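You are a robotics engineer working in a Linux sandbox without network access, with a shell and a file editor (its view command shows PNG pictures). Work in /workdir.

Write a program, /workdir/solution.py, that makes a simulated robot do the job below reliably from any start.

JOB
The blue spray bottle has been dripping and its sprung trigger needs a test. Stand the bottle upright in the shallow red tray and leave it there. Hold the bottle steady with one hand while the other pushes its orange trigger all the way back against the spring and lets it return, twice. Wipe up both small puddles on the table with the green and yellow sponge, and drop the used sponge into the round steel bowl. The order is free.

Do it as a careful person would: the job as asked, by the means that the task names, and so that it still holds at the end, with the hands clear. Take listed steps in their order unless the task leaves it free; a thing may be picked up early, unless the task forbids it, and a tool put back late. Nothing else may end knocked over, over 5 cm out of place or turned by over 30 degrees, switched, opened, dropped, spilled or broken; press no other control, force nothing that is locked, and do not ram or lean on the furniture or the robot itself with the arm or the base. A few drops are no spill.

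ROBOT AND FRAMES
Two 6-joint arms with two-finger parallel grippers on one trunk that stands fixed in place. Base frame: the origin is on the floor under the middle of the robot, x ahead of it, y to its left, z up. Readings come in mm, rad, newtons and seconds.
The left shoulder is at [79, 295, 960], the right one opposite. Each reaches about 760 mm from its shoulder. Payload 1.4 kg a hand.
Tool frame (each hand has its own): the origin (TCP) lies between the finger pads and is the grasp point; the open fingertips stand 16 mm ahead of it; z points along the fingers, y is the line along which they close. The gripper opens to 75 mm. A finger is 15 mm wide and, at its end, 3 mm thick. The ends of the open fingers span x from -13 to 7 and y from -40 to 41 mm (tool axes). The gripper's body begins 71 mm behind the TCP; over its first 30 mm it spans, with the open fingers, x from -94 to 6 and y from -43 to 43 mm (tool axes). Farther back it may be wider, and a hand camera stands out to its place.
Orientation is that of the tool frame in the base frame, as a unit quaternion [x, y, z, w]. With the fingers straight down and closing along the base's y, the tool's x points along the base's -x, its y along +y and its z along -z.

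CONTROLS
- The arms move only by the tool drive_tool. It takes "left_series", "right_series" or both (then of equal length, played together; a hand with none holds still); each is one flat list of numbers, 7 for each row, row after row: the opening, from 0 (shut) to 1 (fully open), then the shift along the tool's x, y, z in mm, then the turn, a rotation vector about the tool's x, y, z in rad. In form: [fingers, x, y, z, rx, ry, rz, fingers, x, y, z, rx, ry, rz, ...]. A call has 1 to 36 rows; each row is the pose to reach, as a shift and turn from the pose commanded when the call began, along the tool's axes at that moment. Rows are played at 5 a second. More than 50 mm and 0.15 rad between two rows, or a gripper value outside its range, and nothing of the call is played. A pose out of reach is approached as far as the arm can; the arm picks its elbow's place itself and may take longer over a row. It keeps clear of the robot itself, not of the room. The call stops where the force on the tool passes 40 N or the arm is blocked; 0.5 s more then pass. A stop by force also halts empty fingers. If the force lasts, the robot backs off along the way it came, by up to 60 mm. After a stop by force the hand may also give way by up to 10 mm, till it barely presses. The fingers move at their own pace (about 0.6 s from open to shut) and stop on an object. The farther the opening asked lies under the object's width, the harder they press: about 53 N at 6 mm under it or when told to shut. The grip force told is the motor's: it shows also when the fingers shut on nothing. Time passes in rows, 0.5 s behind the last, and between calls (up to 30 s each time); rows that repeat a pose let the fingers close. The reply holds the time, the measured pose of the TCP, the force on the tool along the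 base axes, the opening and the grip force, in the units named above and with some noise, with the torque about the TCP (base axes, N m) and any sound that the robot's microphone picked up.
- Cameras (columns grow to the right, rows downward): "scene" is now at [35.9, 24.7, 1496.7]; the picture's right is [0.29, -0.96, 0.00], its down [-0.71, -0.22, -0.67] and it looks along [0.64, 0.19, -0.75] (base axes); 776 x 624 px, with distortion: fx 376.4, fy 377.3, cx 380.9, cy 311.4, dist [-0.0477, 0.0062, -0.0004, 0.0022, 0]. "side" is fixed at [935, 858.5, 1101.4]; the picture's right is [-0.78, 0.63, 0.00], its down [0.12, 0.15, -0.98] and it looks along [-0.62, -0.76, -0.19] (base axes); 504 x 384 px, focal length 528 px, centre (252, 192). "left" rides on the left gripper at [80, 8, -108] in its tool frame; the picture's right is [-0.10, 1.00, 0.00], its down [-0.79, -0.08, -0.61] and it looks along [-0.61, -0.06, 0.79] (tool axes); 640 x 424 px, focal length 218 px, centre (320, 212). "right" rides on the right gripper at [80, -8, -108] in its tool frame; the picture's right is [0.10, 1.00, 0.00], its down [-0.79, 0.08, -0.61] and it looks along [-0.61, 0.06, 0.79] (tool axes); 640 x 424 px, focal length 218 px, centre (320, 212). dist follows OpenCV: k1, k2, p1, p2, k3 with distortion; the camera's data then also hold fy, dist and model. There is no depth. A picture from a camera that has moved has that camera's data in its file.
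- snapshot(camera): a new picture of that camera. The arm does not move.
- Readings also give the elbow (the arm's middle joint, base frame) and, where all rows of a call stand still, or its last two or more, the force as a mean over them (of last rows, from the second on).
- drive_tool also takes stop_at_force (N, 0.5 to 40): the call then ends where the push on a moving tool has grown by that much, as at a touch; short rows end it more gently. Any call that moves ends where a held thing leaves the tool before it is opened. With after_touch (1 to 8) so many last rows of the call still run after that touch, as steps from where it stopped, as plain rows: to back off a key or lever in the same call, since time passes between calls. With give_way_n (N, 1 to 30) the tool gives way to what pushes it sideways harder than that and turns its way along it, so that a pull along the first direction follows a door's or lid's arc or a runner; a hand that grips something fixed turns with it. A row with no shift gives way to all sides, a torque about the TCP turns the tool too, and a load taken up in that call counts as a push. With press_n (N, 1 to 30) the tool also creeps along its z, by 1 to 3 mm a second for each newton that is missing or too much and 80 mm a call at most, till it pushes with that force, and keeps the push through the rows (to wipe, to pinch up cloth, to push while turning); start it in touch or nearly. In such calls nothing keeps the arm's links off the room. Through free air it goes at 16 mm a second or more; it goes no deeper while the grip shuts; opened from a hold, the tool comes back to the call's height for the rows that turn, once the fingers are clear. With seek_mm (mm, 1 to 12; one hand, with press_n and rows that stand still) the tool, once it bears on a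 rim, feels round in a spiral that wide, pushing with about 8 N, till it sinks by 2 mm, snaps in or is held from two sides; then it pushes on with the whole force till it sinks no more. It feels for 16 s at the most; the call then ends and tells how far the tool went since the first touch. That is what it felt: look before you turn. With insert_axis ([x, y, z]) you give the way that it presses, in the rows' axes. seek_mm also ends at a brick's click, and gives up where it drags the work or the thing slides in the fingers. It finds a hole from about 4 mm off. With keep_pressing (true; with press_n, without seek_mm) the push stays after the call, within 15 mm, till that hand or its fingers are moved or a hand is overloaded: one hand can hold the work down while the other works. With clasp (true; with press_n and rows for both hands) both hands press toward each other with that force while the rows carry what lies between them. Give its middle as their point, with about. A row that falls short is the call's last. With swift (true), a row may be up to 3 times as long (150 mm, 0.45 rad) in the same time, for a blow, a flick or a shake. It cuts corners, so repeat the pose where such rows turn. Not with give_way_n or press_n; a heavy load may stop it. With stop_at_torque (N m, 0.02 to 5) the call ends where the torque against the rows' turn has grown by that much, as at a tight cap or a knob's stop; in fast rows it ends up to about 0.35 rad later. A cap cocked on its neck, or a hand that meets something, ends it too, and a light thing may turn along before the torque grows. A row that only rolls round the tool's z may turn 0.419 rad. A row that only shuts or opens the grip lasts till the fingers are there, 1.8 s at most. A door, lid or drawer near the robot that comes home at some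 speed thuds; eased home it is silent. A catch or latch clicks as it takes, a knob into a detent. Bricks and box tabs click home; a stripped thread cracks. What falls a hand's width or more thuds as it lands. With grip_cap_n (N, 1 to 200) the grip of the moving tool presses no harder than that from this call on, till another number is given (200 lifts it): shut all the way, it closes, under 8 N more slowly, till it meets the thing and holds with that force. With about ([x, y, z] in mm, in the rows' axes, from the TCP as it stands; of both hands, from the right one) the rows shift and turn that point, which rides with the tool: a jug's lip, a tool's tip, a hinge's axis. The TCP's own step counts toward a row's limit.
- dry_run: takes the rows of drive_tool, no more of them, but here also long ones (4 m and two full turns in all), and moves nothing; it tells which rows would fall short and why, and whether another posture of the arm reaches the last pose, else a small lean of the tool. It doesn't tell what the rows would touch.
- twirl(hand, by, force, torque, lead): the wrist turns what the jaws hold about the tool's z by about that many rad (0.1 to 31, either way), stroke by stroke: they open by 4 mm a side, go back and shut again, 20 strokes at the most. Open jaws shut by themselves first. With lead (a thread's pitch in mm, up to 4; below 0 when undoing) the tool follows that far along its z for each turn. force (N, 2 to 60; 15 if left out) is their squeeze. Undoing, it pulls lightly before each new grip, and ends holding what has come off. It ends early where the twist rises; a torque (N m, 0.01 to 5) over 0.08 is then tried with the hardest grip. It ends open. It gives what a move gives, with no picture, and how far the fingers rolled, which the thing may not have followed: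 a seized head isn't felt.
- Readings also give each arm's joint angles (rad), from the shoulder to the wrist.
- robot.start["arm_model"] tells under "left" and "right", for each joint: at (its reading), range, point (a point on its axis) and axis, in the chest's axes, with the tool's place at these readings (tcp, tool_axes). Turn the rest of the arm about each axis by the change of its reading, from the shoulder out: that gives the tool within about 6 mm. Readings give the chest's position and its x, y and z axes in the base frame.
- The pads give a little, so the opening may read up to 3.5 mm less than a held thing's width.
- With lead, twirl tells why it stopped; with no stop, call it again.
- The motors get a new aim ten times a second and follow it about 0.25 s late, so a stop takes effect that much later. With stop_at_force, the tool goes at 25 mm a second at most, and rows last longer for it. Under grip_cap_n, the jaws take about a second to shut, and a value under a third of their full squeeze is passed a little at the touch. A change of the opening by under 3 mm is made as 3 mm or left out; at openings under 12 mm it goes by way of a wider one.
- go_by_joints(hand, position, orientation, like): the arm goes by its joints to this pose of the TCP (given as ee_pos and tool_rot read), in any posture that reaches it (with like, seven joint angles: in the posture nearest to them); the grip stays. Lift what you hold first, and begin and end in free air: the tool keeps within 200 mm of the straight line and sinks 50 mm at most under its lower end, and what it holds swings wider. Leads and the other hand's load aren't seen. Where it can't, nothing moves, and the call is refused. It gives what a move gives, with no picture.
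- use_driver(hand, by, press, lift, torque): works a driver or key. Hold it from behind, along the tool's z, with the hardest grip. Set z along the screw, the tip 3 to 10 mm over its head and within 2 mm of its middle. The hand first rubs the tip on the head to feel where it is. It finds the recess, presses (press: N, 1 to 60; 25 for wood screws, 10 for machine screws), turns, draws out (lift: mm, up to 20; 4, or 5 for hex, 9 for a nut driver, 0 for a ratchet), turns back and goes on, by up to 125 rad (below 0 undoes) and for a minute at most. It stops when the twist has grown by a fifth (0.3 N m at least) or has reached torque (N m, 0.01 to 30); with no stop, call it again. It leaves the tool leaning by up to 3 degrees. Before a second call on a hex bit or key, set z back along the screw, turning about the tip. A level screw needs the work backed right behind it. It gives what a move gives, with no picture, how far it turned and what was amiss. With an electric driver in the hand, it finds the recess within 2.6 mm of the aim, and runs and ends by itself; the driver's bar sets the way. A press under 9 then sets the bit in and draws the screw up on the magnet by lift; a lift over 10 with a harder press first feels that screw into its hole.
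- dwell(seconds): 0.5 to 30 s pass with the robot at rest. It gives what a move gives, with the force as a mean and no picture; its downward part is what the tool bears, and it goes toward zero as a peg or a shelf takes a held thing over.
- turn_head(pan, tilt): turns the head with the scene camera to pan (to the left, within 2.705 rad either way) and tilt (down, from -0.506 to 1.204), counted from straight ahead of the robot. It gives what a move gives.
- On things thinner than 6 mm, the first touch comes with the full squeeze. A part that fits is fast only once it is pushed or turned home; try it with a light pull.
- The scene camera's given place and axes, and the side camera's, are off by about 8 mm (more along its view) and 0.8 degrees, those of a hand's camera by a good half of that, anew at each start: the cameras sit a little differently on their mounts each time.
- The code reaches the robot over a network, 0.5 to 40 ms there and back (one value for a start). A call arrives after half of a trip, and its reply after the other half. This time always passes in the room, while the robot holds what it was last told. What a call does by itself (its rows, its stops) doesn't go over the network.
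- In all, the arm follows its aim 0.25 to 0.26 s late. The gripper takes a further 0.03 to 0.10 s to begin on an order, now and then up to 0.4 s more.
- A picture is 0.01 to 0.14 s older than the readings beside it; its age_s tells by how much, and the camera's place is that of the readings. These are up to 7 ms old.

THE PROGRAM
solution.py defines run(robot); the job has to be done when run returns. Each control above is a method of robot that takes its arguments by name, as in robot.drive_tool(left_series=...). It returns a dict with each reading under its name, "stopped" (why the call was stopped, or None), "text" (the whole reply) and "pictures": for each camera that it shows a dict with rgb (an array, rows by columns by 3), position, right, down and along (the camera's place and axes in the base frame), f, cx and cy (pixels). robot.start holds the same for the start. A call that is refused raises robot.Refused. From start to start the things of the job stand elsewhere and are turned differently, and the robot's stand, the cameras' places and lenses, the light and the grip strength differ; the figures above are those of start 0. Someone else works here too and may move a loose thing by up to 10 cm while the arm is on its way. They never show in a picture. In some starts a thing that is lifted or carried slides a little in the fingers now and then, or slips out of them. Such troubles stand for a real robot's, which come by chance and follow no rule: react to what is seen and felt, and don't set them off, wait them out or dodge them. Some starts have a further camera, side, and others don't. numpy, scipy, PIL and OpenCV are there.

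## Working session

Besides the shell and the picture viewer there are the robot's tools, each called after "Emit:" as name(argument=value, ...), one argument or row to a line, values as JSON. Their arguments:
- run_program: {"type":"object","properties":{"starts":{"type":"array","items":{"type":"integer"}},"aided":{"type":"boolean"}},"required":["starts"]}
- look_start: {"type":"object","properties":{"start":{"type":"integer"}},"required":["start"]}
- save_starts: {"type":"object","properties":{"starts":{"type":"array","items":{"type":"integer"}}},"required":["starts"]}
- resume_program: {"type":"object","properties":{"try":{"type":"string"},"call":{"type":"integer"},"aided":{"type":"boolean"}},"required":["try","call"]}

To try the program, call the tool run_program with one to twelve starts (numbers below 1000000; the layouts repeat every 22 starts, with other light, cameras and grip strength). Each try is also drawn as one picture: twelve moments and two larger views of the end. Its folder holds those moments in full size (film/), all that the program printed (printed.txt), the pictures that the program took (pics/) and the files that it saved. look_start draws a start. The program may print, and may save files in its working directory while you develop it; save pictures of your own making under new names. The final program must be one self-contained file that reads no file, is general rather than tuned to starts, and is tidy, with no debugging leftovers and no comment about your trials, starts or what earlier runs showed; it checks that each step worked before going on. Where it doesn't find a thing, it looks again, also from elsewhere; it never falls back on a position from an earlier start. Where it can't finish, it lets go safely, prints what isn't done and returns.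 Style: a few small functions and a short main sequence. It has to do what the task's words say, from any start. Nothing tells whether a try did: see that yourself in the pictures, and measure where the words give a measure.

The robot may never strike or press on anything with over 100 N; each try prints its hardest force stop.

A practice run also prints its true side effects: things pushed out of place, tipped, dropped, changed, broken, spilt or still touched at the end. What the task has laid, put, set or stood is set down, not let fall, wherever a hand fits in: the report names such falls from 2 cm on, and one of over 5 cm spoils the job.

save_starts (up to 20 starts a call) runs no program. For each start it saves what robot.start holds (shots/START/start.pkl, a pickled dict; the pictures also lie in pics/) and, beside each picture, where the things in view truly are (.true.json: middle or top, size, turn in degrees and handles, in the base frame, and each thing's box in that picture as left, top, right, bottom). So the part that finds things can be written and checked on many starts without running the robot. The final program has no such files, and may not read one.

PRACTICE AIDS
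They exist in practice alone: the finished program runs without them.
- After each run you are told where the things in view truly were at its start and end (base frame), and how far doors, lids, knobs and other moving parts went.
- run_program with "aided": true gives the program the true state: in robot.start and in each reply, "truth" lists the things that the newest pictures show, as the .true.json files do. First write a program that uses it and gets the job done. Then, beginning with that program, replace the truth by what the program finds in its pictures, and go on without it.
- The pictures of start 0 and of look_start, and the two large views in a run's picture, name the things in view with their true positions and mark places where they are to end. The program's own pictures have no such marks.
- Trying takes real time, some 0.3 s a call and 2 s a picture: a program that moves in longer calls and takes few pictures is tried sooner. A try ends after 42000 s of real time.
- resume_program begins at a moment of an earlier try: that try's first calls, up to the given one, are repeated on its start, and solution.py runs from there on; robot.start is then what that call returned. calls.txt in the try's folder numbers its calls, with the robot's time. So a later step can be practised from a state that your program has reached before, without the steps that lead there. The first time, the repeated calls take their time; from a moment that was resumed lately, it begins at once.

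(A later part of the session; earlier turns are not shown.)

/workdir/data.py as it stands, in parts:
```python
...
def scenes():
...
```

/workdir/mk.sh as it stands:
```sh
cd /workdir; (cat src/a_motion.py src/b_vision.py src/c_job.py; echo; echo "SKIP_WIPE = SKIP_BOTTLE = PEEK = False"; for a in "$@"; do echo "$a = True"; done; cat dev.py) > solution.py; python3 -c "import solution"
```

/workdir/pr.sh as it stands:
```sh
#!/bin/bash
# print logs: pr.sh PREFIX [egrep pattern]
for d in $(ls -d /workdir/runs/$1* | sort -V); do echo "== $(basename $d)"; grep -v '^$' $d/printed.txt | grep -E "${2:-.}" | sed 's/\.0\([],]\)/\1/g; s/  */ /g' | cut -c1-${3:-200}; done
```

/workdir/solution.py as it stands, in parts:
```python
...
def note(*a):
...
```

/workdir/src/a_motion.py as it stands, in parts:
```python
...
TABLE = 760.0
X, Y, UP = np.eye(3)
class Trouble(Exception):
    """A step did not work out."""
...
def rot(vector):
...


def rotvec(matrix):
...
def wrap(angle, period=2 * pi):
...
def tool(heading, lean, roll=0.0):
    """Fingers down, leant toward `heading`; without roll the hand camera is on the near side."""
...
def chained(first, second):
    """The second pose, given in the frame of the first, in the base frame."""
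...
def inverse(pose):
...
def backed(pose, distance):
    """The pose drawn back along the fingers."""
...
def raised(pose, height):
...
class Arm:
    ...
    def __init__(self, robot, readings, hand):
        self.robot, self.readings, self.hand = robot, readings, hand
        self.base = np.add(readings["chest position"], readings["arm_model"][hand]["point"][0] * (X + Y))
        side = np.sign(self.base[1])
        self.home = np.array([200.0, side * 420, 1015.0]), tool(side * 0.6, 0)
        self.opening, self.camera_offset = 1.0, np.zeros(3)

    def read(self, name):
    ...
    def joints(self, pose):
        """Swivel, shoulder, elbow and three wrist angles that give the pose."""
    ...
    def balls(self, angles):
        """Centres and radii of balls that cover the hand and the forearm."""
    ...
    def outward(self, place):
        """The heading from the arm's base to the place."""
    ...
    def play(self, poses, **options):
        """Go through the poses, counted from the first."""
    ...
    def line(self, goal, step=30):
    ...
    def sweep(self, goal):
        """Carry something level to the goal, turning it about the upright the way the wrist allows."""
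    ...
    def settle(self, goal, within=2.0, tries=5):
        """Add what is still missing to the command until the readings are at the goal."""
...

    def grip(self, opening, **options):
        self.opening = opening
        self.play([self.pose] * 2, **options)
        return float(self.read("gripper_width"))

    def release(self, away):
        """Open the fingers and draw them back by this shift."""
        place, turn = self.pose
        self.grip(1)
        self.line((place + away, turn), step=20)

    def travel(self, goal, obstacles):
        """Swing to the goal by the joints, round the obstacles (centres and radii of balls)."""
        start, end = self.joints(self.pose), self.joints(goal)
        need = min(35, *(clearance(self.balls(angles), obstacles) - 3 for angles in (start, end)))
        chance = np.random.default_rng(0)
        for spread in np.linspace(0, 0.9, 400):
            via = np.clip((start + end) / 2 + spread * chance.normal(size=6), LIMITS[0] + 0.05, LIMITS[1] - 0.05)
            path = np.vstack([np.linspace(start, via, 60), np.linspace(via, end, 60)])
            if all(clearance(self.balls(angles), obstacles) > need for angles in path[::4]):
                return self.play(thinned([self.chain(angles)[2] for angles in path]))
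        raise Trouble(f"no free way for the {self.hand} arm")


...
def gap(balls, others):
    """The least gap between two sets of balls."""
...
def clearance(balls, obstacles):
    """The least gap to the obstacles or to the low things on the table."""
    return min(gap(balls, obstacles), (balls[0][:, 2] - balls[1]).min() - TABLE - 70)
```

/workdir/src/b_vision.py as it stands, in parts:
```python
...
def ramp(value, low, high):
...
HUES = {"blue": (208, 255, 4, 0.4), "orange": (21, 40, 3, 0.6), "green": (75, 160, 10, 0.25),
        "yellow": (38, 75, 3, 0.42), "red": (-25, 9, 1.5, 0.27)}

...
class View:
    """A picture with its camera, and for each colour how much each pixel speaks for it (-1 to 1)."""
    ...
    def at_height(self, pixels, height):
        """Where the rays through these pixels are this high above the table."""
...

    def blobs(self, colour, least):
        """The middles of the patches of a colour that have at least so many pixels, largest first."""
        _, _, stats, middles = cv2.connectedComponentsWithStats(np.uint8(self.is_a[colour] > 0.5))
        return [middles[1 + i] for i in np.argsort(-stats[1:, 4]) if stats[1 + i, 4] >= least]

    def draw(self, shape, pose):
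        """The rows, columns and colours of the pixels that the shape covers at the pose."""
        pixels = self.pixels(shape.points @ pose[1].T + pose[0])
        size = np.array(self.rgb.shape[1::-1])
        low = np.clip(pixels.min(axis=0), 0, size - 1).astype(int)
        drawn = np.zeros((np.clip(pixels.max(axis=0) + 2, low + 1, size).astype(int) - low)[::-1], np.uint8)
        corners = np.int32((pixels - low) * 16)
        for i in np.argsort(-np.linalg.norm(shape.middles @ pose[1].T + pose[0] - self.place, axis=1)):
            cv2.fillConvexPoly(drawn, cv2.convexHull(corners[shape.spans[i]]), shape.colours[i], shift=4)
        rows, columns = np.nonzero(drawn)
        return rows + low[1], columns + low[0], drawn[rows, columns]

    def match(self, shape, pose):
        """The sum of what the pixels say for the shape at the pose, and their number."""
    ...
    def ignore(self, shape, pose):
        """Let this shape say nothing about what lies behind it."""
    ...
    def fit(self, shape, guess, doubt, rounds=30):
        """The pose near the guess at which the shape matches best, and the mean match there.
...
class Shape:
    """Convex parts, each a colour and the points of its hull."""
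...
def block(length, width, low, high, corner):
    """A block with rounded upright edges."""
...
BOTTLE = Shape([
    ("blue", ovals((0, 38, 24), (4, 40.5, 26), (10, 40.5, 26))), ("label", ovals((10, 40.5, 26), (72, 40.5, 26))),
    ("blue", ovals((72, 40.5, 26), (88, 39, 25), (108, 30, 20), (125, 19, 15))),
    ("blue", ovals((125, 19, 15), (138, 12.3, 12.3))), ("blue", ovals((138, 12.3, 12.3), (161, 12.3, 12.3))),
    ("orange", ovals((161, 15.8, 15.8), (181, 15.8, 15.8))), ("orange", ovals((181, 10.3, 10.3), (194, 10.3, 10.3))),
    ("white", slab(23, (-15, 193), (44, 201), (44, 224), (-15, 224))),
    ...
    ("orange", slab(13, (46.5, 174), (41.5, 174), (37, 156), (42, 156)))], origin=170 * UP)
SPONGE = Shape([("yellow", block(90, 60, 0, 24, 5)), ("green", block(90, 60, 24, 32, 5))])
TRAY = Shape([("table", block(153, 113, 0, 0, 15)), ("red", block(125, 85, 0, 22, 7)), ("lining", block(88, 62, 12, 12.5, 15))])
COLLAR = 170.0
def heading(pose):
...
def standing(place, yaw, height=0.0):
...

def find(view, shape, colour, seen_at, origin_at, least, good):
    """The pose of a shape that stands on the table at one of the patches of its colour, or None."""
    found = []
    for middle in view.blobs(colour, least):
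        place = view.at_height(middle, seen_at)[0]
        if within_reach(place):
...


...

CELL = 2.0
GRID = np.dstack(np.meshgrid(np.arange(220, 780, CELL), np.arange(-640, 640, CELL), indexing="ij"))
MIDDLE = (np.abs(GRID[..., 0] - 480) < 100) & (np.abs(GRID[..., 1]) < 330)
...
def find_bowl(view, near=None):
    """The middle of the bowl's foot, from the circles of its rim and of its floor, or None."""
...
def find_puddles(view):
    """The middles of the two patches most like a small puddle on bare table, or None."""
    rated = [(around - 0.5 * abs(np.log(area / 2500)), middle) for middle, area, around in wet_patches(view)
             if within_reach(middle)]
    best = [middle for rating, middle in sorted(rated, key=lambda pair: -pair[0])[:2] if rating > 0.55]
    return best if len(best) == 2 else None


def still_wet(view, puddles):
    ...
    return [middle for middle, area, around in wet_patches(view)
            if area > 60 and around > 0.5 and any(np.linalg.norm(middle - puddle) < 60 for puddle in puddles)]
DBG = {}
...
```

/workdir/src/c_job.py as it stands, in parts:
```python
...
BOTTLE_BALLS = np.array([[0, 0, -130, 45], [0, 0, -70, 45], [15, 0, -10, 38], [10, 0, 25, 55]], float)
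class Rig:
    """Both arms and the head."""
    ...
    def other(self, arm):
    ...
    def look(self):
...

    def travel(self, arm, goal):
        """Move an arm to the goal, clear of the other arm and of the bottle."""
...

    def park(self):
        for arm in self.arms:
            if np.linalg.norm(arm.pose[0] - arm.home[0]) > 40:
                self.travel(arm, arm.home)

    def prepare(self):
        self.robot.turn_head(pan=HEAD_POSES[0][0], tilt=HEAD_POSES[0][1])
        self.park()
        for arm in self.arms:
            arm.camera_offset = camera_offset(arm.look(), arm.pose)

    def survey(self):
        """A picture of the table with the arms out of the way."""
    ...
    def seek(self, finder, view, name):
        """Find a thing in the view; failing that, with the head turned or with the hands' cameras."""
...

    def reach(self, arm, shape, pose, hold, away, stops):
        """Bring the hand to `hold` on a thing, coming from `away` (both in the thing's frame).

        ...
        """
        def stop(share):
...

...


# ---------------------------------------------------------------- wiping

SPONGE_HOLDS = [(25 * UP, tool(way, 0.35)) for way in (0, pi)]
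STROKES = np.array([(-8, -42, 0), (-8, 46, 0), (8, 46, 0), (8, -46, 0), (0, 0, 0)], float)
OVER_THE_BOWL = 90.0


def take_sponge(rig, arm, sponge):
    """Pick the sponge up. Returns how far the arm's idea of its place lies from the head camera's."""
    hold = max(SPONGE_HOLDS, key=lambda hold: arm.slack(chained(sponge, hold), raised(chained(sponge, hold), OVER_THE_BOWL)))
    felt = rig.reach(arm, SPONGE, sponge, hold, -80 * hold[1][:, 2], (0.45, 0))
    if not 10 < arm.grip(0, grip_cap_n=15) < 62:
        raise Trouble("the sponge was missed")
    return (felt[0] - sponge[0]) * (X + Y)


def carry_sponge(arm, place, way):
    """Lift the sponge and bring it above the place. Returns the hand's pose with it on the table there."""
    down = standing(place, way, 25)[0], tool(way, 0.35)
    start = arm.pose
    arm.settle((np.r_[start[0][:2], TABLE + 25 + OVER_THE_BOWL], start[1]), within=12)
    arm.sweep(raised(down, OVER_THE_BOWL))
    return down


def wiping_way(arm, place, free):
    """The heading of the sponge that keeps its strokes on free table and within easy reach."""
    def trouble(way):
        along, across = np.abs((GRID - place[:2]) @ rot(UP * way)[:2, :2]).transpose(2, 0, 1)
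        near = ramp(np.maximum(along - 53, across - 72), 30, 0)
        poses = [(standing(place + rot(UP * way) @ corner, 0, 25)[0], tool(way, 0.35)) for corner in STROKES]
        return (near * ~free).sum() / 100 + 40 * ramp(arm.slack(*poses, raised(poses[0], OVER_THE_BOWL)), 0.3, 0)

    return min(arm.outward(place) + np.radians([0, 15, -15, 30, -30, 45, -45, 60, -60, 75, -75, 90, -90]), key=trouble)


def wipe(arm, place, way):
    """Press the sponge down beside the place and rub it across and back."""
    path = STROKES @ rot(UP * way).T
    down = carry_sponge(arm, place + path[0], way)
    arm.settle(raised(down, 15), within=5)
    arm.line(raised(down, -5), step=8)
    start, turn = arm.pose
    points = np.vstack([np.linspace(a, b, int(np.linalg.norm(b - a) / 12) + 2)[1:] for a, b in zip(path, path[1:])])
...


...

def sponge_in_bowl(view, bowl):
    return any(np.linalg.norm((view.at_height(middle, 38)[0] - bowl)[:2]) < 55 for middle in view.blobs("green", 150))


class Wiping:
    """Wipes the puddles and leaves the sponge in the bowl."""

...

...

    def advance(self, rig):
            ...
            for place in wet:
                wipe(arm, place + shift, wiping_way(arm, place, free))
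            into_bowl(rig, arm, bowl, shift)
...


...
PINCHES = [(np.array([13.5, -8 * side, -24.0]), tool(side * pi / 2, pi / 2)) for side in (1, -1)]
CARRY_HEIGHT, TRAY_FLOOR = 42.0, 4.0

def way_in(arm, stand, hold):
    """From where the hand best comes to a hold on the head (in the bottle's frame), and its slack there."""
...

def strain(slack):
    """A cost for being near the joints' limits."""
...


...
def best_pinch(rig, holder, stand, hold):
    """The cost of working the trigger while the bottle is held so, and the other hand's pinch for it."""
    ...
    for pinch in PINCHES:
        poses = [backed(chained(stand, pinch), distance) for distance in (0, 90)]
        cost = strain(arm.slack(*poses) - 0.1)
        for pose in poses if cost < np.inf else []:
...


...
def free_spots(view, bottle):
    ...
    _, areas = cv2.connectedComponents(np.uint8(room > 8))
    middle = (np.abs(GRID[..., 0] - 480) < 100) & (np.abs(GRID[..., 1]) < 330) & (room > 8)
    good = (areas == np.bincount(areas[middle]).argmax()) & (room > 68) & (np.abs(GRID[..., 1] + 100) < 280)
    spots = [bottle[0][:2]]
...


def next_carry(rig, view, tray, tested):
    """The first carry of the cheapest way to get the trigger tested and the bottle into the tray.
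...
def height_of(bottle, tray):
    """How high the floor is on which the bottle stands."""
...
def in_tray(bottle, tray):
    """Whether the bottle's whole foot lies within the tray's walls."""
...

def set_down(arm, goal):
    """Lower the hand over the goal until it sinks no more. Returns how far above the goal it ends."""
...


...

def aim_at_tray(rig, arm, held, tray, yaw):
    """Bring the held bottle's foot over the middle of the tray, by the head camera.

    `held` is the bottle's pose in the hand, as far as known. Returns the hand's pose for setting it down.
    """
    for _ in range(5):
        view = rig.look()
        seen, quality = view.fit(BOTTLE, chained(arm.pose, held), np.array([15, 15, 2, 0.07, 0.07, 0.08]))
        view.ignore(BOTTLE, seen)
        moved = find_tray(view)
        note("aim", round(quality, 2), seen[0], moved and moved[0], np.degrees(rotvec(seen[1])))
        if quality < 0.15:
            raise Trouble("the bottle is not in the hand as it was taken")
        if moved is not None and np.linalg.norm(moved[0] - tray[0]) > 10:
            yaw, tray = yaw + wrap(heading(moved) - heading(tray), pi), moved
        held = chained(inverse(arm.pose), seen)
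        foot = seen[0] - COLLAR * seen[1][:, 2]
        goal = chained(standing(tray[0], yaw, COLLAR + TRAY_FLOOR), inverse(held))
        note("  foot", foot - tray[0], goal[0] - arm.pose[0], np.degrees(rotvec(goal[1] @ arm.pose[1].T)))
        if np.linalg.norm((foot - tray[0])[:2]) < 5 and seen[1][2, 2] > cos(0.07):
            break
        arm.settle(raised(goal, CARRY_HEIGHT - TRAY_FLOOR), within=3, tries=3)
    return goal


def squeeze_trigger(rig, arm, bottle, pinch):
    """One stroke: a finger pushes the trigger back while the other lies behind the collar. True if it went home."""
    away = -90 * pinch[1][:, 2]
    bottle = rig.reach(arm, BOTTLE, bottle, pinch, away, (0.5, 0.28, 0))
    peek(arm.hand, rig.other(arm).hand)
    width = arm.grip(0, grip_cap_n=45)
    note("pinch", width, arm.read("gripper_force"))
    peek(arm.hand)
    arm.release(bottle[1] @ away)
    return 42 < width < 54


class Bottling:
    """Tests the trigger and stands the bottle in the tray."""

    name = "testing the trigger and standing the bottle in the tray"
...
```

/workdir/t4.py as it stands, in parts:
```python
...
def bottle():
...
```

```bash
cd /workdir && python3 - <<'E'
s=open('src/a_motion.py').read()
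s=s.replace('''        self.opening, self.camera_offset = 1.0, np.zeros(3)
''','''        self.opening, self.camera_offset, self.taken_at = 1.0, np.zeros(3), None
''')
s=s.replace('''    def grip(self, opening, **options):
        self.opening = opening
        self.play([self.pose] * 2, **options)
        return float(self.read("gripper_width"))

    def release(self, away):
        """Open the fingers and draw them back by this shift."""
        place, turn = self.pose
        self.grip(1)
        self.line((place + away, turn), step=20)
''','''    def creep(self, goal, step=9):
        """Go straight to the goal in short steps, so that the sticking joints can't pull the hand aside."""
        start = self.pose[0]
        for place in np.linspace(start, goal[0], int(np.linalg.norm(goal[0] - start) / step) + 2)[1:-1]:
            self.settle((place, goal[1]), within=4, tries=2)
        self.settle(goal)

    def lift(self, height):
        """Raise the hand step by step to this height, so that the arm takes a load without swinging aside."""
        place, turn = self.pose
        for _ in range(20):
            if self.pose[0][2] < height - 4:
                self.line((np.r_[place[:2], min(height, self.pose[0][2] + 16)], turn))

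    def set_down(self, goal):
        """Lower the hand over the goal until it sinks no more."""
        heights = [self.pose[0][2]]
        while len(heights) < 3 or (heights[-3] - heights[-1] > 3 or heights[-1] > goal[0][2] + 26) and len(heights) < 20:
            self.line((np.r_[goal[0][:2], heights[-1] - 8], goal[1]))
            heights.append(self.pose[0][2])
        note("down", np.array(heights) - goal[0][2], self.pose[0] - goal[0])

    def grip(self, opening, **options):
        self.opening = opening
        self.play([self.pose] * 2, **options)
        return float(self.read("gripper_width"))

    def release(self, away):
        """Open the fingers and draw them back by this shift."""
        place, turn = self.pose
        self.taken_at = None
        self.grip(1)
        self.line((place + away * 0.3, turn), step=15)
        self.line((place + away, turn), step=20)
''')
s=s.replace('''        need = min(35, *(clearance(self.balls(angles), obstacles) - 3 for angles in (start, end)))
''','''        need = np.min([(38, 38)] + [clearance(self.balls(angles), obstacles) for angles in (start, end)], axis=0) - 3
''')
s=s.replace("if all(clearance(self.balls(angles), obstacles) > need for angles in path[::4]):","if all((clearance(self.balls(angles), obstacles) > need).all() for angles in path[::4]):")
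s=s.replace('''    """The least gap to the obstacles or to the low things on the table."""
    return min(gap(balls, obstacles), (balls[0][:, 2] - balls[1]).min() - TABLE - 70)''','''    """The least gaps to the obstacles and to the low things on the table."""
    return np.array([gap(balls, obstacles), (balls[0][:, 2] - balls[1]).min() - TABLE - 70])''')
open('src/a_motion.py','w').write(s)

s=open('src/b_vision.py').read()
s=s.replace('"red": (-25, 9, 1.5, 0.27)','"red": (-25, 10.5, 2, 0.27)')
old=s[s.index('    def blobs(self'):s.index('    def draw(self')]
s=s.replace(old,'''    def patches(self, colour, height, least, most):
        """Where the patches of a colour lie if they are this high, for those of a fitting length."""
        _, _, stats, middles = cv2.connectedComponentsWithStats(np.uint8(self.is_a[colour] > 0.5))
        for (_, _, width, depth, area), middle in zip(stats[1:], middles[1:]):
            if area > 60:
                place = self.at_height(middle, height)[0]
                if least < max(width, depth) / self.focal[0] * (place - self.place) @ self.axes[:, 2] < most:
                    yield place

''')
old=s[s.index('def find(view'):s.index('CELL = 2.0')]
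s=s.replace(old,'''def find(view, shape, places, rests, good):
    """The pose of a shape that rests on the table, in one of the given ways, near one of the places, or None."""
    found = []
    for place, rest in itertools.product(filter(within_reach, places), rests):
        guesses = [chained(standing(place + shift, yaw), rest) for yaw in np.arange(24) * pi / 12
                   for shift in (0, 15 * X, -15 * X, 15 * Y, -15 * Y)]
        guess = max(guesses, key=lambda pose: view.match(shape, pose)[0])
        found.append(view.fit(shape, guess, np.array([15, 15, 0, 0, 0, 0.3]), rounds=18))
    pose, quality = max(found, key=lambda pair: pair[1], default=(None, 0))
    return pose if quality > good else None


def find_bottle(view):
    return find(view, BOTTLE, view.patches("blue", 85, 40, 220), [(COLLAR * UP, np.eye(3))], 0.25)


def find_sponge(view):
    face_up = find(view, SPONGE, view.patches("green", 32, 40, 140), [(16 * UP, np.eye(3))], 0.55)
    rests = [(height * UP, rot(X * roll)) for height, roll in ((16, 0), (16, pi), (30, pi / 2))]
    return face_up or find(view, SPONGE, view.patches("yellow", 25, 40, 140), rests, 0.4)


def find_tray(view, known=None):
    """The tray's pose. A known one is kept unless the picture speaks against it."""
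    found = find(view, TRAY, view.patches("red", 12, 40, 200), [(0 * UP, np.eye(3))], 0.13)
    if known is not None and view.match(TRAY, known)[0] > (0.6 * view.match(TRAY, found)[0] if found else 0):
        return known
    return found


''')
s=s.replace('''SPONGE = Shape([("yellow", block(90, 60, 0, 24, 5)), ("green", block(90, 60, 24, 32, 5))])''','''SPONGE = Shape([("yellow", block(90, 60, -16, 8, 5)), ("green", block(90, 60, 8, 16, 5))])''')
s=s.replace("if rating > 0.55]","if rating > 0.7]").replace("np.log(area / 2500)","np.log(area / 2600)")
s=s.replace("if area > 60 and around > 0.5","if area > 100 and around > 0.5")
open('src/b_vision.py','w').write(s)

s=open('src/c_job.py').read()
old=s[s.index('    def travel(self, arm, goal):'):s.index('    def park(self)')]
s=s.replace(old,'''    def obstacles(self, arm):
        """Balls that cover the other arm and the bottle."""
        centres, radii = self.other(arm).balls(self.other(arm).joints(self.other(arm).pose))
        if self.bottle is None:
            return centres, radii
        return np.vstack([centres, BOTTLE_BALLS[:, :3] @ self.bottle[1].T + self.bottle[0]]), np.r_[radii, BOTTLE_BALLS[:, 3]]

''')
s=s.replace("self.travel(arm, arm.home)","arm.travel(arm.home, self.obstacles(arm))")
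s=s.replace('''        self.park()
        for arm in self.arms:
            arm.camera_offset''','''        self.bottle = find_bottle(self.look())
        for arm in self.arms:
            arm.lift(arm.home[0][2] - 10)
        self.park()
        for arm in self.arms:
            arm.camera_offset''')
old=s[s.index('    def reach(self'):s.index('# ---------------------------------------------------------------- wiping')]
s=s.replace(old,'''    def reach(self, arm, shape, pose, goal, away, stops):
        """Bring the hand to its goal on a thing, coming from `away`.

        The hand's camera finds the thing anew at each stop. Returns its pose as the arm sees it.
        """
        waypoints = [chained(inverse(pose), (goal[0] + share * away, goal[1])) for share in stops]
        arm.travel((goal[0] + away, goal[1]), self.obstacles(arm))
        doubt = np.array([18, 18, 8, 0.05, 0.05, 0.08])
        for waypoint in waypoints:
            seen, quality = arm.look().fit(shape, pose, doubt)
            note("reach", arm.hand, seen[0] - pose[0], np.degrees(rotvec(seen[1] @ pose[1].T)), round(quality, 2))
            if quality < 0.25 or np.linalg.norm(seen[0] - pose[0]) > 45:
                raise Trouble("the thing is no longer where it was seen")
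            pose, doubt = seen, np.array([6, 6, 5, 0.025, 0.025, 0.04])
            (arm.settle if waypoint is waypoints[0] else arm.creep)(chained(pose, waypoint))
        note("reached", chained(pose, waypoints[-1])[0] - arm.pose[0])
        if np.linalg.norm(chained(pose, waypoints[-1])[0] - arm.pose[0]) > 7:
            raise Trouble("the hand did not get to its place")
        return pose


''')
old=s[s.index('SPONGE_HOLDS ='):s.index('def wipe(arm')]
s=s.replace(old,'''STROKES = np.array([(-8, -42, 0), (-8, 46, 0), (8, 46, 0), (8, -46, 0), (0, 0, 0)], float)
OVER_THE_BOWL = 90.0


def on_sponge(place, way):
    """The hand's pose on a sponge that lies at the place, with its length along `way`."""
    return standing(place, way, 25)[0], tool(way, 0.35)


def take_sponge(rig, arm, sponge):
    """Pick the sponge up. Returns how far the arm's idea of its place lies from the head camera's."""
    goal = max((on_sponge(sponge[0], heading(sponge) + way) for way in (0, pi)),
               key=lambda pose: arm.slack(pose, raised(pose, OVER_THE_BOWL)))
    felt = rig.reach(arm, SPONGE, sponge, goal, -90 * goal[1][:, 2], (0.45, 0))
    if not 8 < arm.grip(0, grip_cap_n=15) < 62:
        raise Trouble("the sponge was missed")
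    arm.taken_at = arm.pose, OVER_THE_BOWL
    return (felt[0] - sponge[0]) * (X + Y)


def carry_sponge(arm, place, way):
    """Lift the sponge and bring it above the place. Returns the hand's pose with it on the table there."""
    start = arm.pose
    arm.settle((np.r_[start[0][:2], TABLE + 25 + OVER_THE_BOWL], start[1]), within=12)
    arm.sweep(raised(on_sponge(place, way), OVER_THE_BOWL))
    return on_sponge(place, way)


def wiping_way(rig, arm, place, free):
    """The heading of the sponge that keeps its strokes on free table, clear of the bottle and within easy reach."""
    def trouble(way):
        along, across = np.abs((GRID - place[:2]) @ rot(UP * way)[:2, :2]).transpose(2, 0, 1)
        near = ramp(np.maximum(along - 53, across - 72), 30, 0)
        poses = [on_sponge(place + rot(UP * way) @ corner, way) for corner in STROKES]
        room = min(gap(arm.balls(arm.joints(raised(pose, OVER_THE_BOWL))), rig.obstacles(arm)) for pose in poses)
        slack = arm.slack(*poses, raised(poses[0], OVER_THE_BOWL))
        return (near * ~free).sum() / 100 + 40 * ramp(slack, 0.3, 0) + max(0, 40 - room)

    return min(arm.outward(place) + np.radians([0, 15, -15, 30, -30, 45, -45, 60, -60, 75, -75, 90, -90]), key=trouble)


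''')
s=s.replace("wiping_way(arm, place, free))","wiping_way(rig, arm, place, free))")
old=s[s.index('def sponge_in_bowl'):s.index('class Wiping')]
s=s.replace(old,'''def sponge_in_bowl(view, bowl):
    return any(np.linalg.norm((place - bowl)[:2]) < 58 for colour in ("green", "yellow") for place in view.patches(colour, 36, 35, 140))


''')
s=s.replace('''    middle = (np.abs(GRID[..., 0] - 480) < 100) & (np.abs(GRID[..., 1]) < 330) & (room > 8)
    good = (areas == np.bincount(areas[middle]).argmax())''','''    good = (areas == np.bincount(areas[MIDDLE & (room > 8)]).argmax())''')
s=s.replace('''        poses = [backed(chained(stand, pinch), distance) for distance in (0, 90)]
''','''        poses = [chained(stand, (pinch[0] + away, pinch[1])) for away in (0, way_to_pinch(pinch))]
''')
s=s.replace('''def strain(slack):''','''def way_to_pinch(pinch):
    """From where the hand comes to the trigger: from the side, and high enough for its camera to pass low things."""
    return 30 * UP - 90 * pinch[1][:, 2]


def strain(slack):''')
old=s[s.index('def set_down(arm, goal)'):s.index('def aim_at_tray')]
s=s.replace(old,'')
old=s[s.index('def aim_at_tray'):]
s=s.replace(old,'''def aim_at_tray(rig, arm, held, tray, yaw):
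    """Bring the held bottle's foot over the middle of the tray, by the head camera.

    `held` is the bottle's pose in the hand, as far as known. Returns the hand's pose for setting it down.
    """
    for _ in range(6):
        view = rig.look()
        seen, quality = view.fit(BOTTLE, raised(chained(arm.pose, held), -SAG), np.array([15, 15, 2, 0.07, 0.07, 0.08]))
        view.ignore(BOTTLE, seen)
        now = find_tray(view, tray) or tray
        note("aim", round(quality, 2), seen[0], now[0] - tray[0], np.degrees(rotvec(seen[1])))
        if quality < 0.15:
            raise Trouble("the bottle is not in the hand as it was taken")
        yaw, tray, held = yaw + wrap(heading(now) - heading(tray), pi), now, chained(inverse(arm.pose), raised(seen, SAG))
        miss = (seen[0] - COLLAR * seen[1][:, 2] - tray[0])[:2]
        goal = chained(standing(tray[0], yaw, COLLAR + TRAY_FLOOR), inverse(held))
        note("  foot", miss, goal[0] - arm.pose[0], np.degrees(rotvec(goal[1] @ arm.pose[1].T)))
        if np.linalg.norm(miss) < 5 and seen[1][2, 2] > cos(0.07):
            return goal
        if arm.slack(goal, raised(goal, CARRY_HEIGHT)) < -0.05:
            break
        arm.settle(raised(goal, CARRY_HEIGHT - TRAY_FLOOR), within=3, tries=3)
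    if np.linalg.norm(miss) > 10:
        raise Trouble("the bottle did not get over the tray")
    return goal


def squeeze_trigger(rig, arm, bottle, pinch):
    """One stroke: a finger pushes the trigger back while the other lies behind the neck. True if it clicked home."""
    away = bottle[1] @ way_to_pinch(pinch)
    rig.reach(arm, BOTTLE, bottle, chained(bottle, pinch), away, (0.5, 0.28, 0))
    for force in (40, 200):
        width = arm.grip(0, grip_cap_n=force)
        clicked = "click" in arm.readings["text"]
        note("pinch", width, arm.read("gripper_force"), clicked)
        if clicked:
            break
    arm.release(away)
    return clicked


class Bottling:
    """Tests the trigger and stands the bottle in the tray."""

    name = "testing the trigger and standing the bottle in the tray"

    def __init__(self):
        self.strokes, self.tray = 0, None

    def test(self, rig, holder, bottle, hold):
        arm, pinch = rig.other(holder), best_pinch(rig, holder, bottle, hold)[1]
        for _ in range(4):
            if self.strokes < 2:
                self.strokes += squeeze_trigger(rig, arm, bottle, pinch)
        arm.travel(arm.home, rig.obstacles(arm))

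    def advance(self, rig):
        """Make the next carry. Returns True if the picture shows that none is needed."""
        view = rig.survey()
        tray = self.tray = rig.seek(lambda view: find_tray(view, self.tray), view, "tray")
        note("bottle", rig.bottle[0], round(np.degrees(heading(rig.bottle))), "tray", tray[0], round(np.degrees(heading(tray))))
        if self.strokes == 2 and in_tray(rig.bottle, tray):
            return True
        arm, hold, start, end, to_tray, when = next_carry(rig, view, tray, self.strokes == 2)
        away = start[1] @ way_in(arm, start, hold)[1]
        rig.reach(arm, BOTTLE, raised(rig.bottle, height_of(rig.bottle, tray)), chained(start, hold), away, (0.5, 0))
        if not 19 < arm.grip(0, grip_cap_n=200) < 28:
            raise Trouble("the bottle's head was missed")
        arm.taken_at = arm.pose, CARRY_HEIGHT
        held = chained(inverse(arm.pose), start)
        if when == "first":
            self.test(rig, arm, start, hold)
        goal = chained(end, inverse(held))
        arm.lift(arm.pose[0][2] + CARRY_HEIGHT)
        note("lifted")
        arm.sweep(raised(goal, CARRY_HEIGHT))
        arm.settle(raised(goal, CARRY_HEIGHT), within=4, tries=3)
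        if to_tray:
            goal = aim_at_tray(rig, arm, held, tray, heading(end))
        arm.set_down(goal)
        arm.taken_at, rig.bottle = (arm.pose, CARRY_HEIGHT), end
        if when == "then":
            self.test(rig, arm, end, hold)
        arm.release(end[1] @ way_in(arm, end, hold)[1])
        return False


# ---------------------------------------------------------------- the job

def let_go(arm):
    """Put what the hand holds back where it was taken, and draw the hand back."""
    if arm.taken_at and arm.read("gripper_width") > 8:
        (pose, height), arm.taken_at = arm.taken_at, None
        if np.linalg.norm((arm.pose[0] - pose[0])[:2]) > 25:
            arm.lift(pose[0][2] + height)
            arm.sweep(raised(pose, height))
        arm.set_down(pose)
    if np.linalg.norm(arm.pose[0] - arm.home[0]) > 40:
        ways = -70 * arm.pose[1][:, 2], -90 * np.cross(arm.pose[1][:, 1], UP)
        arm.release(max(ways, key=lambda away: min(0.1, arm.slack((arm.pose[0] + away, arm.pose[1])))))


def attempt(rig, step, *arguments):
    """The step's result, or None if it ran into trouble."""
    try:
        return step(*arguments)
    except (Trouble, rig.robot.Refused) as trouble:
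        print("trouble:", trouble)


def finish(rig, chore):
    """Keep at a chore until it is seen to be done, starting over after any trouble."""
    for _ in range(8):
        done = attempt(rig, chore.advance, rig)
        if done:
            return True
        for arm in sorted(rig.arms, key=lambda arm: arm.taken_at is not None) if done is None else []:
            attempt(rig, let_go, arm)
    return False


def run(robot):
    rig = Rig(robot)
    attempt(rig, rig.prepare)
    left = [chore for chore in (Wiping(), Bottling()) if not finish(rig, chore)]
    for chore in left:
        if not finish(rig, chore):
            print("not done:", chore.name)
    attempt(rig, rig.park)
''')
s=s.replace("CARRY_HEIGHT, TRAY_FLOOR = 42.0, 4.0","CARRY_HEIGHT, TRAY_FLOOR, SAG = 42.0, 4.0, 5.0")
open('src/c_job.py','w').write(s)
E
sed -i '/^def backed/,/^$/d' src/a_motion.py; grep -n backed src/*.py; bash mk.sh; cat > t23.py <<'E'
from data import *
from solution import *
from multiprocessing import Pool
S=[s for s in scenes() if s[4]]
def one(i):
    tag,p,T,lay,parked=S[i]; v=View(p); b=find_bottle(v); v.ignore(BOTTLE,b); o=[tag]
    for f,n in ((find_sponge,'sponge'),(find_tray,'red scrap tray')):
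        r=f(v); o.append('None' if r is None else '%.0f%s'%(np.linalg.norm(r[0][:2]-T[n]['centre'][:2]),'' if r[1][2,2]>.9 else 'FLIP'))
    r=find_bowl(v); o.append('%.0f %.2f'%(np.linalg.norm(r[:2]-T['rinse bowl']['centre'][:2]),DBG['bowl'][0])); o.append(str(find_puddles(v) is not None))
    return ' '.join(o)
if __name__=='__main__':
    with Pool(2) as p: print(' | '.join(p.map(one,range(len(S)))))
E
OMP_NUM_THREADS=1 python3 t23.py
```

```text
p0 10 7 11 0.61 True | p1 19 20 16 0.62 True | p2 8 10 3 0.58 True | p3 7 4 10 0.58 True | p4 4 1 13 0.57 True | p5 3 3 1 0.61 True | p6 5 11 2 0.58 True | p7 17 15 22 0.57 True | p8 9 10 10 0.58 True | p9 4 5 6 0.63 True | p10 11 13 14 0.62 True | p11 4 3 8 0.55 True | p12 7 3 10 0.60 True | p13 12 15 13 0.61 True | p14 8 9 11 0.56 True | p15 19 24 24 0.56 True
```

Emit:
run_program(
  starts=[4,5,10,11,13,15,16,17,18,19,20,21],
  aided=true,
)

```text
start 4: the program ran to its end; ended at 699 s after 680 calls; force stops 0; side effects: none; picture: runs/016_start4/film.png
truly, at the start (base frame, mm): spray bottle middle [364.0, -263.0, 872.0], turned 76.0 degrees; red scrap tray middle [423.0, -53.0, 771.0], turned 62.0 degrees; glass cleaner bottle trigger middle [357.0, -293.0, 940.0], turned to -0.0 degrees (shut 0.0, open 20.0); sponge middle [400.0, 237.0, 776.0]; rinse bowl middle [438.0, 485.0, 791.0], turned 173.0 degrees; spoilt leaf middle [406.0, -45.0, 765.0], turned -105.0 degrees; spoilt leaf middle [438.0, -61.0, 765.0], turned 70.0 degrees; rough flasher leaf middle [665.0, 334.0, 761.0], turned -70.0 degrees
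truly, at the end (base frame, mm): spray bottle middle [421.0, -58.0, 877.0], turned 62.0 degrees; red scrap tray middle [423.0, -53.0, 771.0], turned 62.0 degrees; glass cleaner bottle trigger middle [406.0, -85.0, 945.0], turned to -0.0 degrees (shut 0.0, open 20.0); sponge middle [442.0, 481.0, 781.0]; rinse bowl middle [438.0, 485.0, 791.0], turned 173.0 degrees; steel dish middle [450.0, -500.0, 771.0], turned -90.0 degrees; pierced flasher leaf middle [451.0, -500.0, 765.0], turned -88.0 degrees
truly, parts that move: glass cleaner bottle trigger turns from 0 (shut) to 20 (open) degrees: -0 at the start, -0 to 20 on the way, -0 at the end

start 5: the program ran to its end; ended at 175 s after 141 calls; force stops 0; side effects: none; picture: runs/016_start5/film.png
truly, at the start (base frame, mm): spray bottle middle [444.0, -352.0, 872.0], turned -90.0 degrees; red scrap tray middle [435.0, -86.0, 771.0], turned 141.0 degrees; glass cleaner bottle trigger middle [444.0, -321.0, 940.0], turned to -0.0 degrees (shut 0.0, open 20.0); sponge middle [422.0, 163.0, 776.0]; rinse bowl middle [501.0, 357.0, 791.0], turned 170.0 degrees; spoilt leaf middle [423.0, -101.0, 765.0], turned -26.0 degrees; spoilt leaf middle [446.0, -73.0, 765.0], turned 149.0 degrees; marker cap middle [675.0, -96.0, 780.0], turned -169.0 degrees; marker pen middle [666.0, -44.0, 779.0], turned -169.0 degrees
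truly, at the end (base frame, mm): spray bottle middle [437.0, -93.0, 877.0], turned -41.0 degrees; red scrap tray middle [435.0, -86.0, 771.0], turned 141.0 degrees; glass cleaner bottle trigger middle [414.0, -73.0, 945.0], turned to -0.0 degrees (shut 0.0, open 20.0); sponge middle [503.0, 360.0, 780.0]; rinse bowl middle [501.0, 357.0, 791.0], turned 170.0 degrees; steel dish middle [450.0, -550.0, 771.0], turned -90.0 degrees; pierced flasher leaf middle [451.0, -550.0, 765.0], turned -88.0 degrees
truly, parts that move: glass cleaner bottle trigger turns from 0 (shut) to 20 (open) degrees: -0 at the start, -0 to 20 on the way, -0 at the end

start 10: the program ran to its end; ended at 142 s after 114 calls; force stops 0; side effects: none; picture: runs/016_start10/film.png
truly, at the start (base frame, mm): spray bottle middle [462.0, -340.0, 872.0], turned 1.0 degrees; red scrap tray middle [417.0, -115.0, 771.0], turned -149.0 degrees; glass cleaner bottle trigger middle [431.0, -341.0, 940.0], turned to -0.0 degrees (shut 0.0, open 20.0); sponge middle [393.0, 173.0, 776.0]; rinse bowl middle [408.0, 343.0, 791.0], turned 98.0 degrees; steel dish middle [450.0, -550.0, 771.0], turned -90.0 degrees; pierced flasher leaf middle [451.0, -550.0, 765.0], turned -88.0 degrees; spoilt leaf middle [408.0, -100.0, 765.0], turned -141.0 degrees; spoilt leaf middle [427.0, -131.0, 765.0], turned 44.0 degrees
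truly, at the end (base frame, mm): spray bottle middle [417.0, -117.0, 877.0], turned 33.0 degrees; red scrap tray middle [417.0, -115.0, 771.0], turned -149.0 degrees; glass cleaner bottle trigger middle [391.0, -134.0, 945.0], turned to -0.0 degrees (shut 0.0, open 20.0); sponge middle [409.0, 333.0, 781.0]; rinse bowl middle [408.0, 343.0, 791.0], turned 98.0 degrees; steel dish middle [450.0, -550.0, 771.0], turned -90.0 degrees; pierced flasher leaf middle [451.0, -550.0, 765.0], turned -88.0 degrees; spoilt leaf middle [427.0, -131.0, 764.0], turned 44.0 degrees; spoilt leaf middle [408.0, -100.0, 764.0], turned -141.0 degrees
truly, parts that move: glass cleaner bottle trigger turns from 0 (shut) to 20 (open) degrees: -0 at the start, -0 to 20 on the way, -0 at the end

start 11: the program ran to its end; ended at 150 s after 112 calls; force stops 0; side effects: none; picture: runs/016_start11/film.png
truly, at the start (base frame, mm): spray bottle middle [434.0, -348.0, 872.0], turned -13.0 degrees; red scrap tray middle [391.0, -81.0, 771.0], turned 85.0 degrees; glass cleaner bottle trigger middle [404.0, -341.0, 940.0], turned to -0.0 degrees (shut 0.0, open 20.0); sponge middle [445.0, 199.0, 776.0]; rinse bowl middle [459.0, 372.0, 791.0], turned -92.0 degrees; spoilt leaf middle [372.0, -80.0, 765.0], turned -82.0 degrees; spoilt leaf middle [408.0, -83.0, 765.0], turned 93.0 degrees; marker cap middle [675.0, -96.0, 780.0], turned -169.0 degrees; marker pen middle [666.0, -44.0, 779.0], turned -169.0 degrees
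truly, at the end (base frame, mm): spray bottle middle [396.0, -79.0, 877.0], turned 85.0 degrees; red scrap tray middle [392.0, -80.0, 771.0], turned 85.0 degrees; glass cleaner bottle trigger middle [394.0, -109.0, 945.0], turned to -0.0 degrees (shut 0.0, open 20.0); sponge middle [463.0, 376.0, 781.0]; rinse bowl middle [459.0, 372.0, 791.0], turned -92.0 degrees; steel dish middle [450.0, -550.0, 771.0], turned -90.0 degrees; pierced flasher leaf middle [451.0, -550.0, 765.0], turned -88.0 degrees
truly, parts that move: glass cleaner bottle trigger turns from 0 (shut) to 20 (open) degrees: -0 at the start, -0 to 20 on the way, -0 at the end; left tackle box latch turns from 0 (shut) to 80 (open) degrees: -0 at the start, -0 to -0 on the way, -0 at the end

start 13: the program ran to its end; ended at 1667 s after 1875 calls; force stops 0; side effects: none; picture: runs/016_start13/film.png
truly, at the start (base frame, mm): spray bottle middle [452.0, -385.0, 872.0], turned -31.0 degrees; red scrap tray middle [497.0, -189.0, 771.0], turned -58.0 degrees; glass cleaner bottle trigger middle [425.0, -369.0, 940.0], turned to -0.0 degrees (shut 0.0, open 20.0); sponge middle [373.0, 118.0, 776.0]; rinse bowl middle [427.0, 381.0, 791.0], turned 8.0 degrees; spoilt leaf middle [482.0, -198.0, 765.0], turned -50.0 degrees; spoilt leaf middle [513.0, -179.0, 765.0], turned 136.0 degrees
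truly, at the end (base frame, mm): spray bottle middle [419.0, 70.0, 872.0], turned 102.0 degrees; red scrap tray middle [525.0, -154.0, 771.0], turned -76.0 degrees; glass cleaner bottle trigger middle [426.0, 40.0, 940.0], turned to -0.0 degrees (shut 0.0, open 20.0); sponge middle [429.0, 377.0, 780.0]; rinse bowl middle [427.0, 381.0, 791.0], turned 8.0 degrees; steel dish middle [450.0, -600.0, 771.0], turned -90.0 degrees; pierced flasher leaf middle [451.0, -600.0, 765.0], turned -88.0 degrees
truly, parts that move: glass cleaner bottle trigger turns from 0 (shut) to 20 (open) degrees: -0 at the start, -0 to -0 on the way, -0 at the end

start 15: the program ran to its end; ended at 141 s after 111 calls; force stops 0; side effects: none; picture: runs/016_start15/film.png
truly, at the start (base frame, mm): spray bottle middle [403.0, -262.0, 872.0], turned 37.0 degrees; red scrap tray middle [438.0, -123.0, 771.0], turned 48.0 degrees; glass cleaner bottle trigger middle [379.0, -280.0, 940.0], turned to -0.0 degrees (shut 0.0, open 20.0); sponge middle [428.0, 154.0, 776.0]; rinse bowl middle [489.0, 387.0, 791.0], turned 76.0 degrees; steel dish middle [450.0, -550.0, 771.0], turned -90.0 degrees; pierced flasher leaf middle [451.0, -550.0, 765.0], turned -88.0 degrees; spoilt leaf middle [424.0, -111.0, 765.0], turned -119.0 degrees; spoilt leaf middle [451.0, -135.0, 765.0], turned 56.0 degrees
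truly, at the end (base frame, mm): spray bottle middle [433.0, -125.0, 877.0], turned 49.0 degrees; red scrap tray middle [438.0, -123.0, 771.0], turned 48.0 degrees; glass cleaner bottle trigger middle [413.0, -149.0, 945.0], turned to -0.0 degrees (shut 0.0, open 20.0); sponge middle [481.0, 373.0, 784.0]; rinse bowl middle [489.0, 387.0, 791.0], turned 76.0 degrees; steel dish middle [450.0, -550.0, 771.0], turned -90.0 degrees; pierced flasher leaf middle [451.0, -550.0, 765.0], turned -88.0 degrees
truly, parts that move: glass cleaner bottle trigger turns from 0 (shut) to 20 (open) degrees: -0 at the start, -0 to 20 on the way, -0 at the end; left tackle box latch turns from 0 (shut) to 80 (open) degrees: -0 at the start, -0 to -0 on the way, -0 at the end

start 16: the program ran to its end; ended at 174 s after 138 calls; force stops 0; side effects: none; picture: runs/016_start16/film.png
truly, at the start (base frame, mm): spray bottle middle [473.0, -350.0, 872.0], turned 24.0 degrees; red scrap tray middle [415.0, -42.0, 771.0], turned -105.0 degrees; glass cleaner bottle trigger middle [445.0, -363.0, 940.0], turned to -0.0 degrees (shut 0.0, open 20.0); sponge middle [415.0, 197.0, 776.0]; rinse bowl middle [466.0, 429.0, 791.0], turned -57.0 degrees; steel dish middle [450.0, -500.0, 771.0], turned -90.0 degrees; pierced flasher leaf middle [451.0, -500.0, 765.0], turned -88.0 degrees; spoilt leaf middle [398.0, -38.0, 765.0], turned -97.0 degrees; spoilt leaf middle [433.0, -46.0, 765.0], turned 88.0 degrees; marker pen middle [666.0, 6.0, 779.0], turned -169.0 degrees; iron stand middle [645.0, -505.0, 787.0], turned -90.0 degrees
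truly, at the end (base frame, mm): spray bottle middle [415.0, -48.0, 877.0], turned 76.0 degrees; red scrap tray middle [415.0, -42.0, 771.0], turned -105.0 degrees; glass cleaner bottle trigger middle [407.0, -78.0, 945.0], turned to -0.0 degrees (shut 0.0, open 20.0); sponge middle [469.0, 429.0, 780.0]; rinse bowl middle [466.0, 429.0, 791.0], turned -57.0 degrees; steel dish middle [450.0, -500.0, 771.0], turned -90.0 degrees; pierced flasher leaf middle [451.0, -500.0, 765.0], turned -88.0 degrees
truly, parts that move: glass cleaner bottle trigger turns from 0 (shut) to 20 (open) degrees: -0 at the start, -0 to 20 on the way, -0 at the end; left tackle box latch turns from 0 (shut) to 80 (open) degrees: -0 at the start, -0 to -0 on the way, -0 at the end

start 17: the program ran to its end; ended at 137 s after 110 calls; force stops 0; side effects: none; picture: runs/016_start17/film.png
truly, at the start (base frame, mm): spray bottle middle [537.0, -362.0, 872.0], turned 28.0 degrees; red scrap tray middle [463.0, -90.0, 771.0], turned -139.0 degrees; glass cleaner bottle trigger middle [510.0, -377.0, 940.0], turned to -0.0 degrees (shut 0.0, open 20.0); sponge middle [420.0, 218.0, 776.0]; rinse bowl middle [461.0, 433.0, 791.0], turned -114.0 degrees; steel dish middle [500.0, -550.0, 771.0], turned -90.0 degrees; pierced flasher leaf middle [501.0, -550.0, 765.0], turned -88.0 degrees; spoilt leaf middle [452.0, -77.0, 765.0], turned -131.0 degrees; spoilt leaf middle [475.0, -104.0, 765.0], turned 54.0 degrees
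truly, at the end (base frame, mm): spray bottle middle [469.0, -66.0, 877.0], turned 30.0 degrees; red scrap tray middle [457.0, -62.0, 771.0], turned -150.0 degrees; glass cleaner bottle trigger middle [442.0, -82.0, 945.0], turned to -0.0 degrees (shut 0.0, open 20.0); sponge middle [465.0, 433.0, 780.0]; rinse bowl middle [461.0, 433.0, 791.0], turned -114.0 degrees; steel dish middle [500.0, -550.0, 771.0], turned -90.0 degrees; pierced flasher leaf middle [501.0, -550.0, 765.0], turned -88.0 degrees
truly, parts that move: glass cleaner bottle trigger turns from 0 (shut) to 20 (open) degrees: -0 at the start, -0 to 20 on the way, -0 at the end

start 18: the program ran to its end; ended at 199 s after 160 calls; force stops 0; side effects: none; picture: runs/016_start18/film.png
truly, at the start (base frame, mm): spray bottle middle [407.0, -364.0, 872.0], turned -103.0 degrees; red scrap tray middle [460.0, -197.0, 771.0], turned 108.0 degrees; glass cleaner bottle trigger middle [413.0, -334.0, 940.0], turned to -0.0 degrees (shut 0.0, open 20.0); sponge middle [317.0, 162.0, 776.0]; rinse bowl middle [435.0, 378.0, 791.0], turned -118.0 degrees; steel dish middle [400.0, -550.0, 771.0], turned -90.0 degrees; pierced flasher leaf middle [401.0, -550.0, 765.0], turned -88.0 degrees; spoilt leaf middle [442.0, -203.0, 765.0], turned -59.0 degrees; marker pen middle [616.0, -44.0, 779.0], turned -169.0 degrees; rough flasher leaf middle [615.0, 284.0, 761.0], turned -70.0 degrees; iron stand middle [595.0, -555.0, 787.0], turned -90.0 degrees; spoilt leaf middle [476.0, -192.0, 765.0], turned 116.0 degrees
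truly, at the end (base frame, mm): spray bottle middle [470.0, -209.0, 877.0], turned 110.0 degrees; red scrap tray middle [460.0, -197.0, 771.0], turned 108.0 degrees; glass cleaner bottle trigger middle [481.0, -237.0, 945.0], turned to -0.0 degrees (shut 0.0, open 20.0); sponge middle [439.0, 374.0, 781.0]; rinse bowl middle [435.0, 378.0, 791.0], turned -118.0 degrees; steel dish middle [400.0, -550.0, 771.0], turned -90.0 degrees; pierced flasher leaf middle [401.0, -550.0, 765.0], turned -88.0 degrees; spoilt leaf middle [442.0, -203.0, 764.0], turned -59.0 degrees; spoilt leaf middle [476.0, -192.0, 764.0], turned 116.0 degrees
truly, parts that move: glass cleaner bottle trigger turns from 0 (shut) to 20 (open) degrees: -0 at the start, -0 to 20 on the way, -0 at the end; left tackle box latch turns from 0 (shut) to 80 (open) degrees: -0 at the start, -0 to -0 on the way, -0 at the end

start 19: the program ran to its end; ended at 292 s after 320 calls; force stops 0; side effects: rinse bowl tipped; rinse bowl on the floor; rinse bowl was pushed out of place; picture: runs/016_start19/film.png
truly, at the start (base frame, mm): spray bottle middle [464.0, -419.0, 872.0], turned 60.0 degrees; red scrap tray middle [547.0, -185.0, 771.0], turned -149.0 degrees; glass cleaner bottle trigger middle [448.0, -446.0, 940.0], turned to -0.0 degrees (shut 0.0, open 20.0); sponge middle [473.0, 81.0, 776.0]; rinse bowl middle [521.0, 329.0, 791.0], turned 88.0 degrees; steel dish middle [550.0, -650.0, 771.0], turned -90.0 degrees; pierced flasher leaf middle [551.0, -650.0, 765.0], turned -88.0 degrees; spoilt leaf middle [538.0, -170.0, 765.0], turned -141.0 degrees
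truly, at the end (base frame, mm): 
truly, parts that move: glass cleaner bottle trigger turns from 0 (shut) to 20 (open) degrees: -0 at the start, -0 to -0 on the way, -0 at the end

start 20: the program ran to its end; ended at 137 s after 114 calls; force stops 0; side effects: none; picture: runs/016_start20/film.png
truly, at the start (base frame, mm): spray bottle middle [513.0, -359.0, 872.0], turned 0.0 degrees; red scrap tray middle [488.0, -134.0, 771.0], turned -160.0 degrees; glass cleaner bottle trigger middle [483.0, -359.0, 940.0], turned to -0.0 degrees (shut 0.0, open 20.0); sponge middle [444.0, 143.0, 776.0]; rinse bowl middle [423.0, 363.0, 791.0], turned -28.0 degrees; steel dish middle [450.0, -600.0, 771.0], turned -90.0 degrees; pierced flasher leaf middle [451.0, -600.0, 765.0], turned -88.0 degrees; spoilt leaf middle [482.0, -118.0, 765.0], turned -152.0 degrees; spoilt leaf middle [495.0, -152.0, 765.0], turned 33.0 degrees; rough flasher leaf middle [665.0, 234.0, 761.0], turned -70.0 degrees
truly, at the end (base frame, mm): spray bottle middle [491.0, -130.0, 877.0], turned 20.0 degrees; red scrap tray middle [489.0, -134.0, 771.0], turned -161.0 degrees; glass cleaner bottle trigger middle [462.0, -140.0, 945.0], turned to -0.0 degrees (shut 0.0, open 20.0); sponge middle [423.0, 367.0, 780.0]; rinse bowl middle [423.0, 363.0, 791.0], turned -28.0 degrees; steel dish middle [450.0, -600.0, 771.0], turned -90.0 degrees; pierced flasher leaf middle [451.0, -600.0, 765.0], turned -88.0 degrees
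truly, parts that move: glass cleaner bottle trigger turns from 0 (shut) to 20 (open) degrees: -0 at the start, -0 to 20 on the way, -0 at the end

start 21: the program ran to its end; ended at 148 s after 118 calls; force stops 0; side effects: none; picture: runs/016_start21/film.png
truly, at the start (base frame, mm): spray bottle middle [482.0, -333.0, 872.0], turned -86.0 degrees; red scrap tray middle [506.0, -119.0, 771.0], turned 14.0 degrees; glass cleaner bottle trigger middle [480.0, -302.0, 940.0], turned to -0.0 degrees (shut 0.0, open 20.0); sponge middle [375.0, 177.0, 776.0]; rinse bowl middle [477.0, 359.0, 791.0], turned 106.0 degrees; steel dish middle [450.0, -550.0, 771.0], turned -90.0 degrees; pierced flasher leaf middle [451.0, -550.0, 765.0], turned -88.0 degrees; spoilt leaf middle [501.0, -101.0, 765.0], turned -152.0 degrees; spoilt leaf middle [510.0, -136.0, 765.0], turned 22.0 degrees
truly, at the end (base frame, mm): spray bottle middle [518.0, -117.0, 877.0], turned 17.0 degrees; red scrap tray middle [509.0, -119.0, 771.0], turned 13.0 degrees; glass cleaner bottle trigger middle [489.0, -126.0, 945.0], turned to -0.0 degrees (shut 0.0, open 20.0); sponge middle [477.0, 350.0, 781.0]; rinse bowl middle [477.0, 359.0, 791.0], turned 106.0 degrees; steel dish middle [450.0, -550.0, 771.0], turned -90.0 degrees; pierced flasher leaf middle [451.0, -550.0, 765.0], turned -88.0 degrees
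truly, parts that move: glass cleaner bottle trigger turns from 0 (shut) to 20 (open) degrees: -0 at the start, -0 to 20 on the way, -0 at the end
```

```bash
cd /workdir; ./pr.sh 014 'plan|pinch|STOP|trouble|MOVED|thud|calls|Error|not done' 150 | sed 's/| B.*tg/tg/; s/| B.*//'
```

```text
ls: cannot access '/workdir/runs/014*': No such file or directory
```

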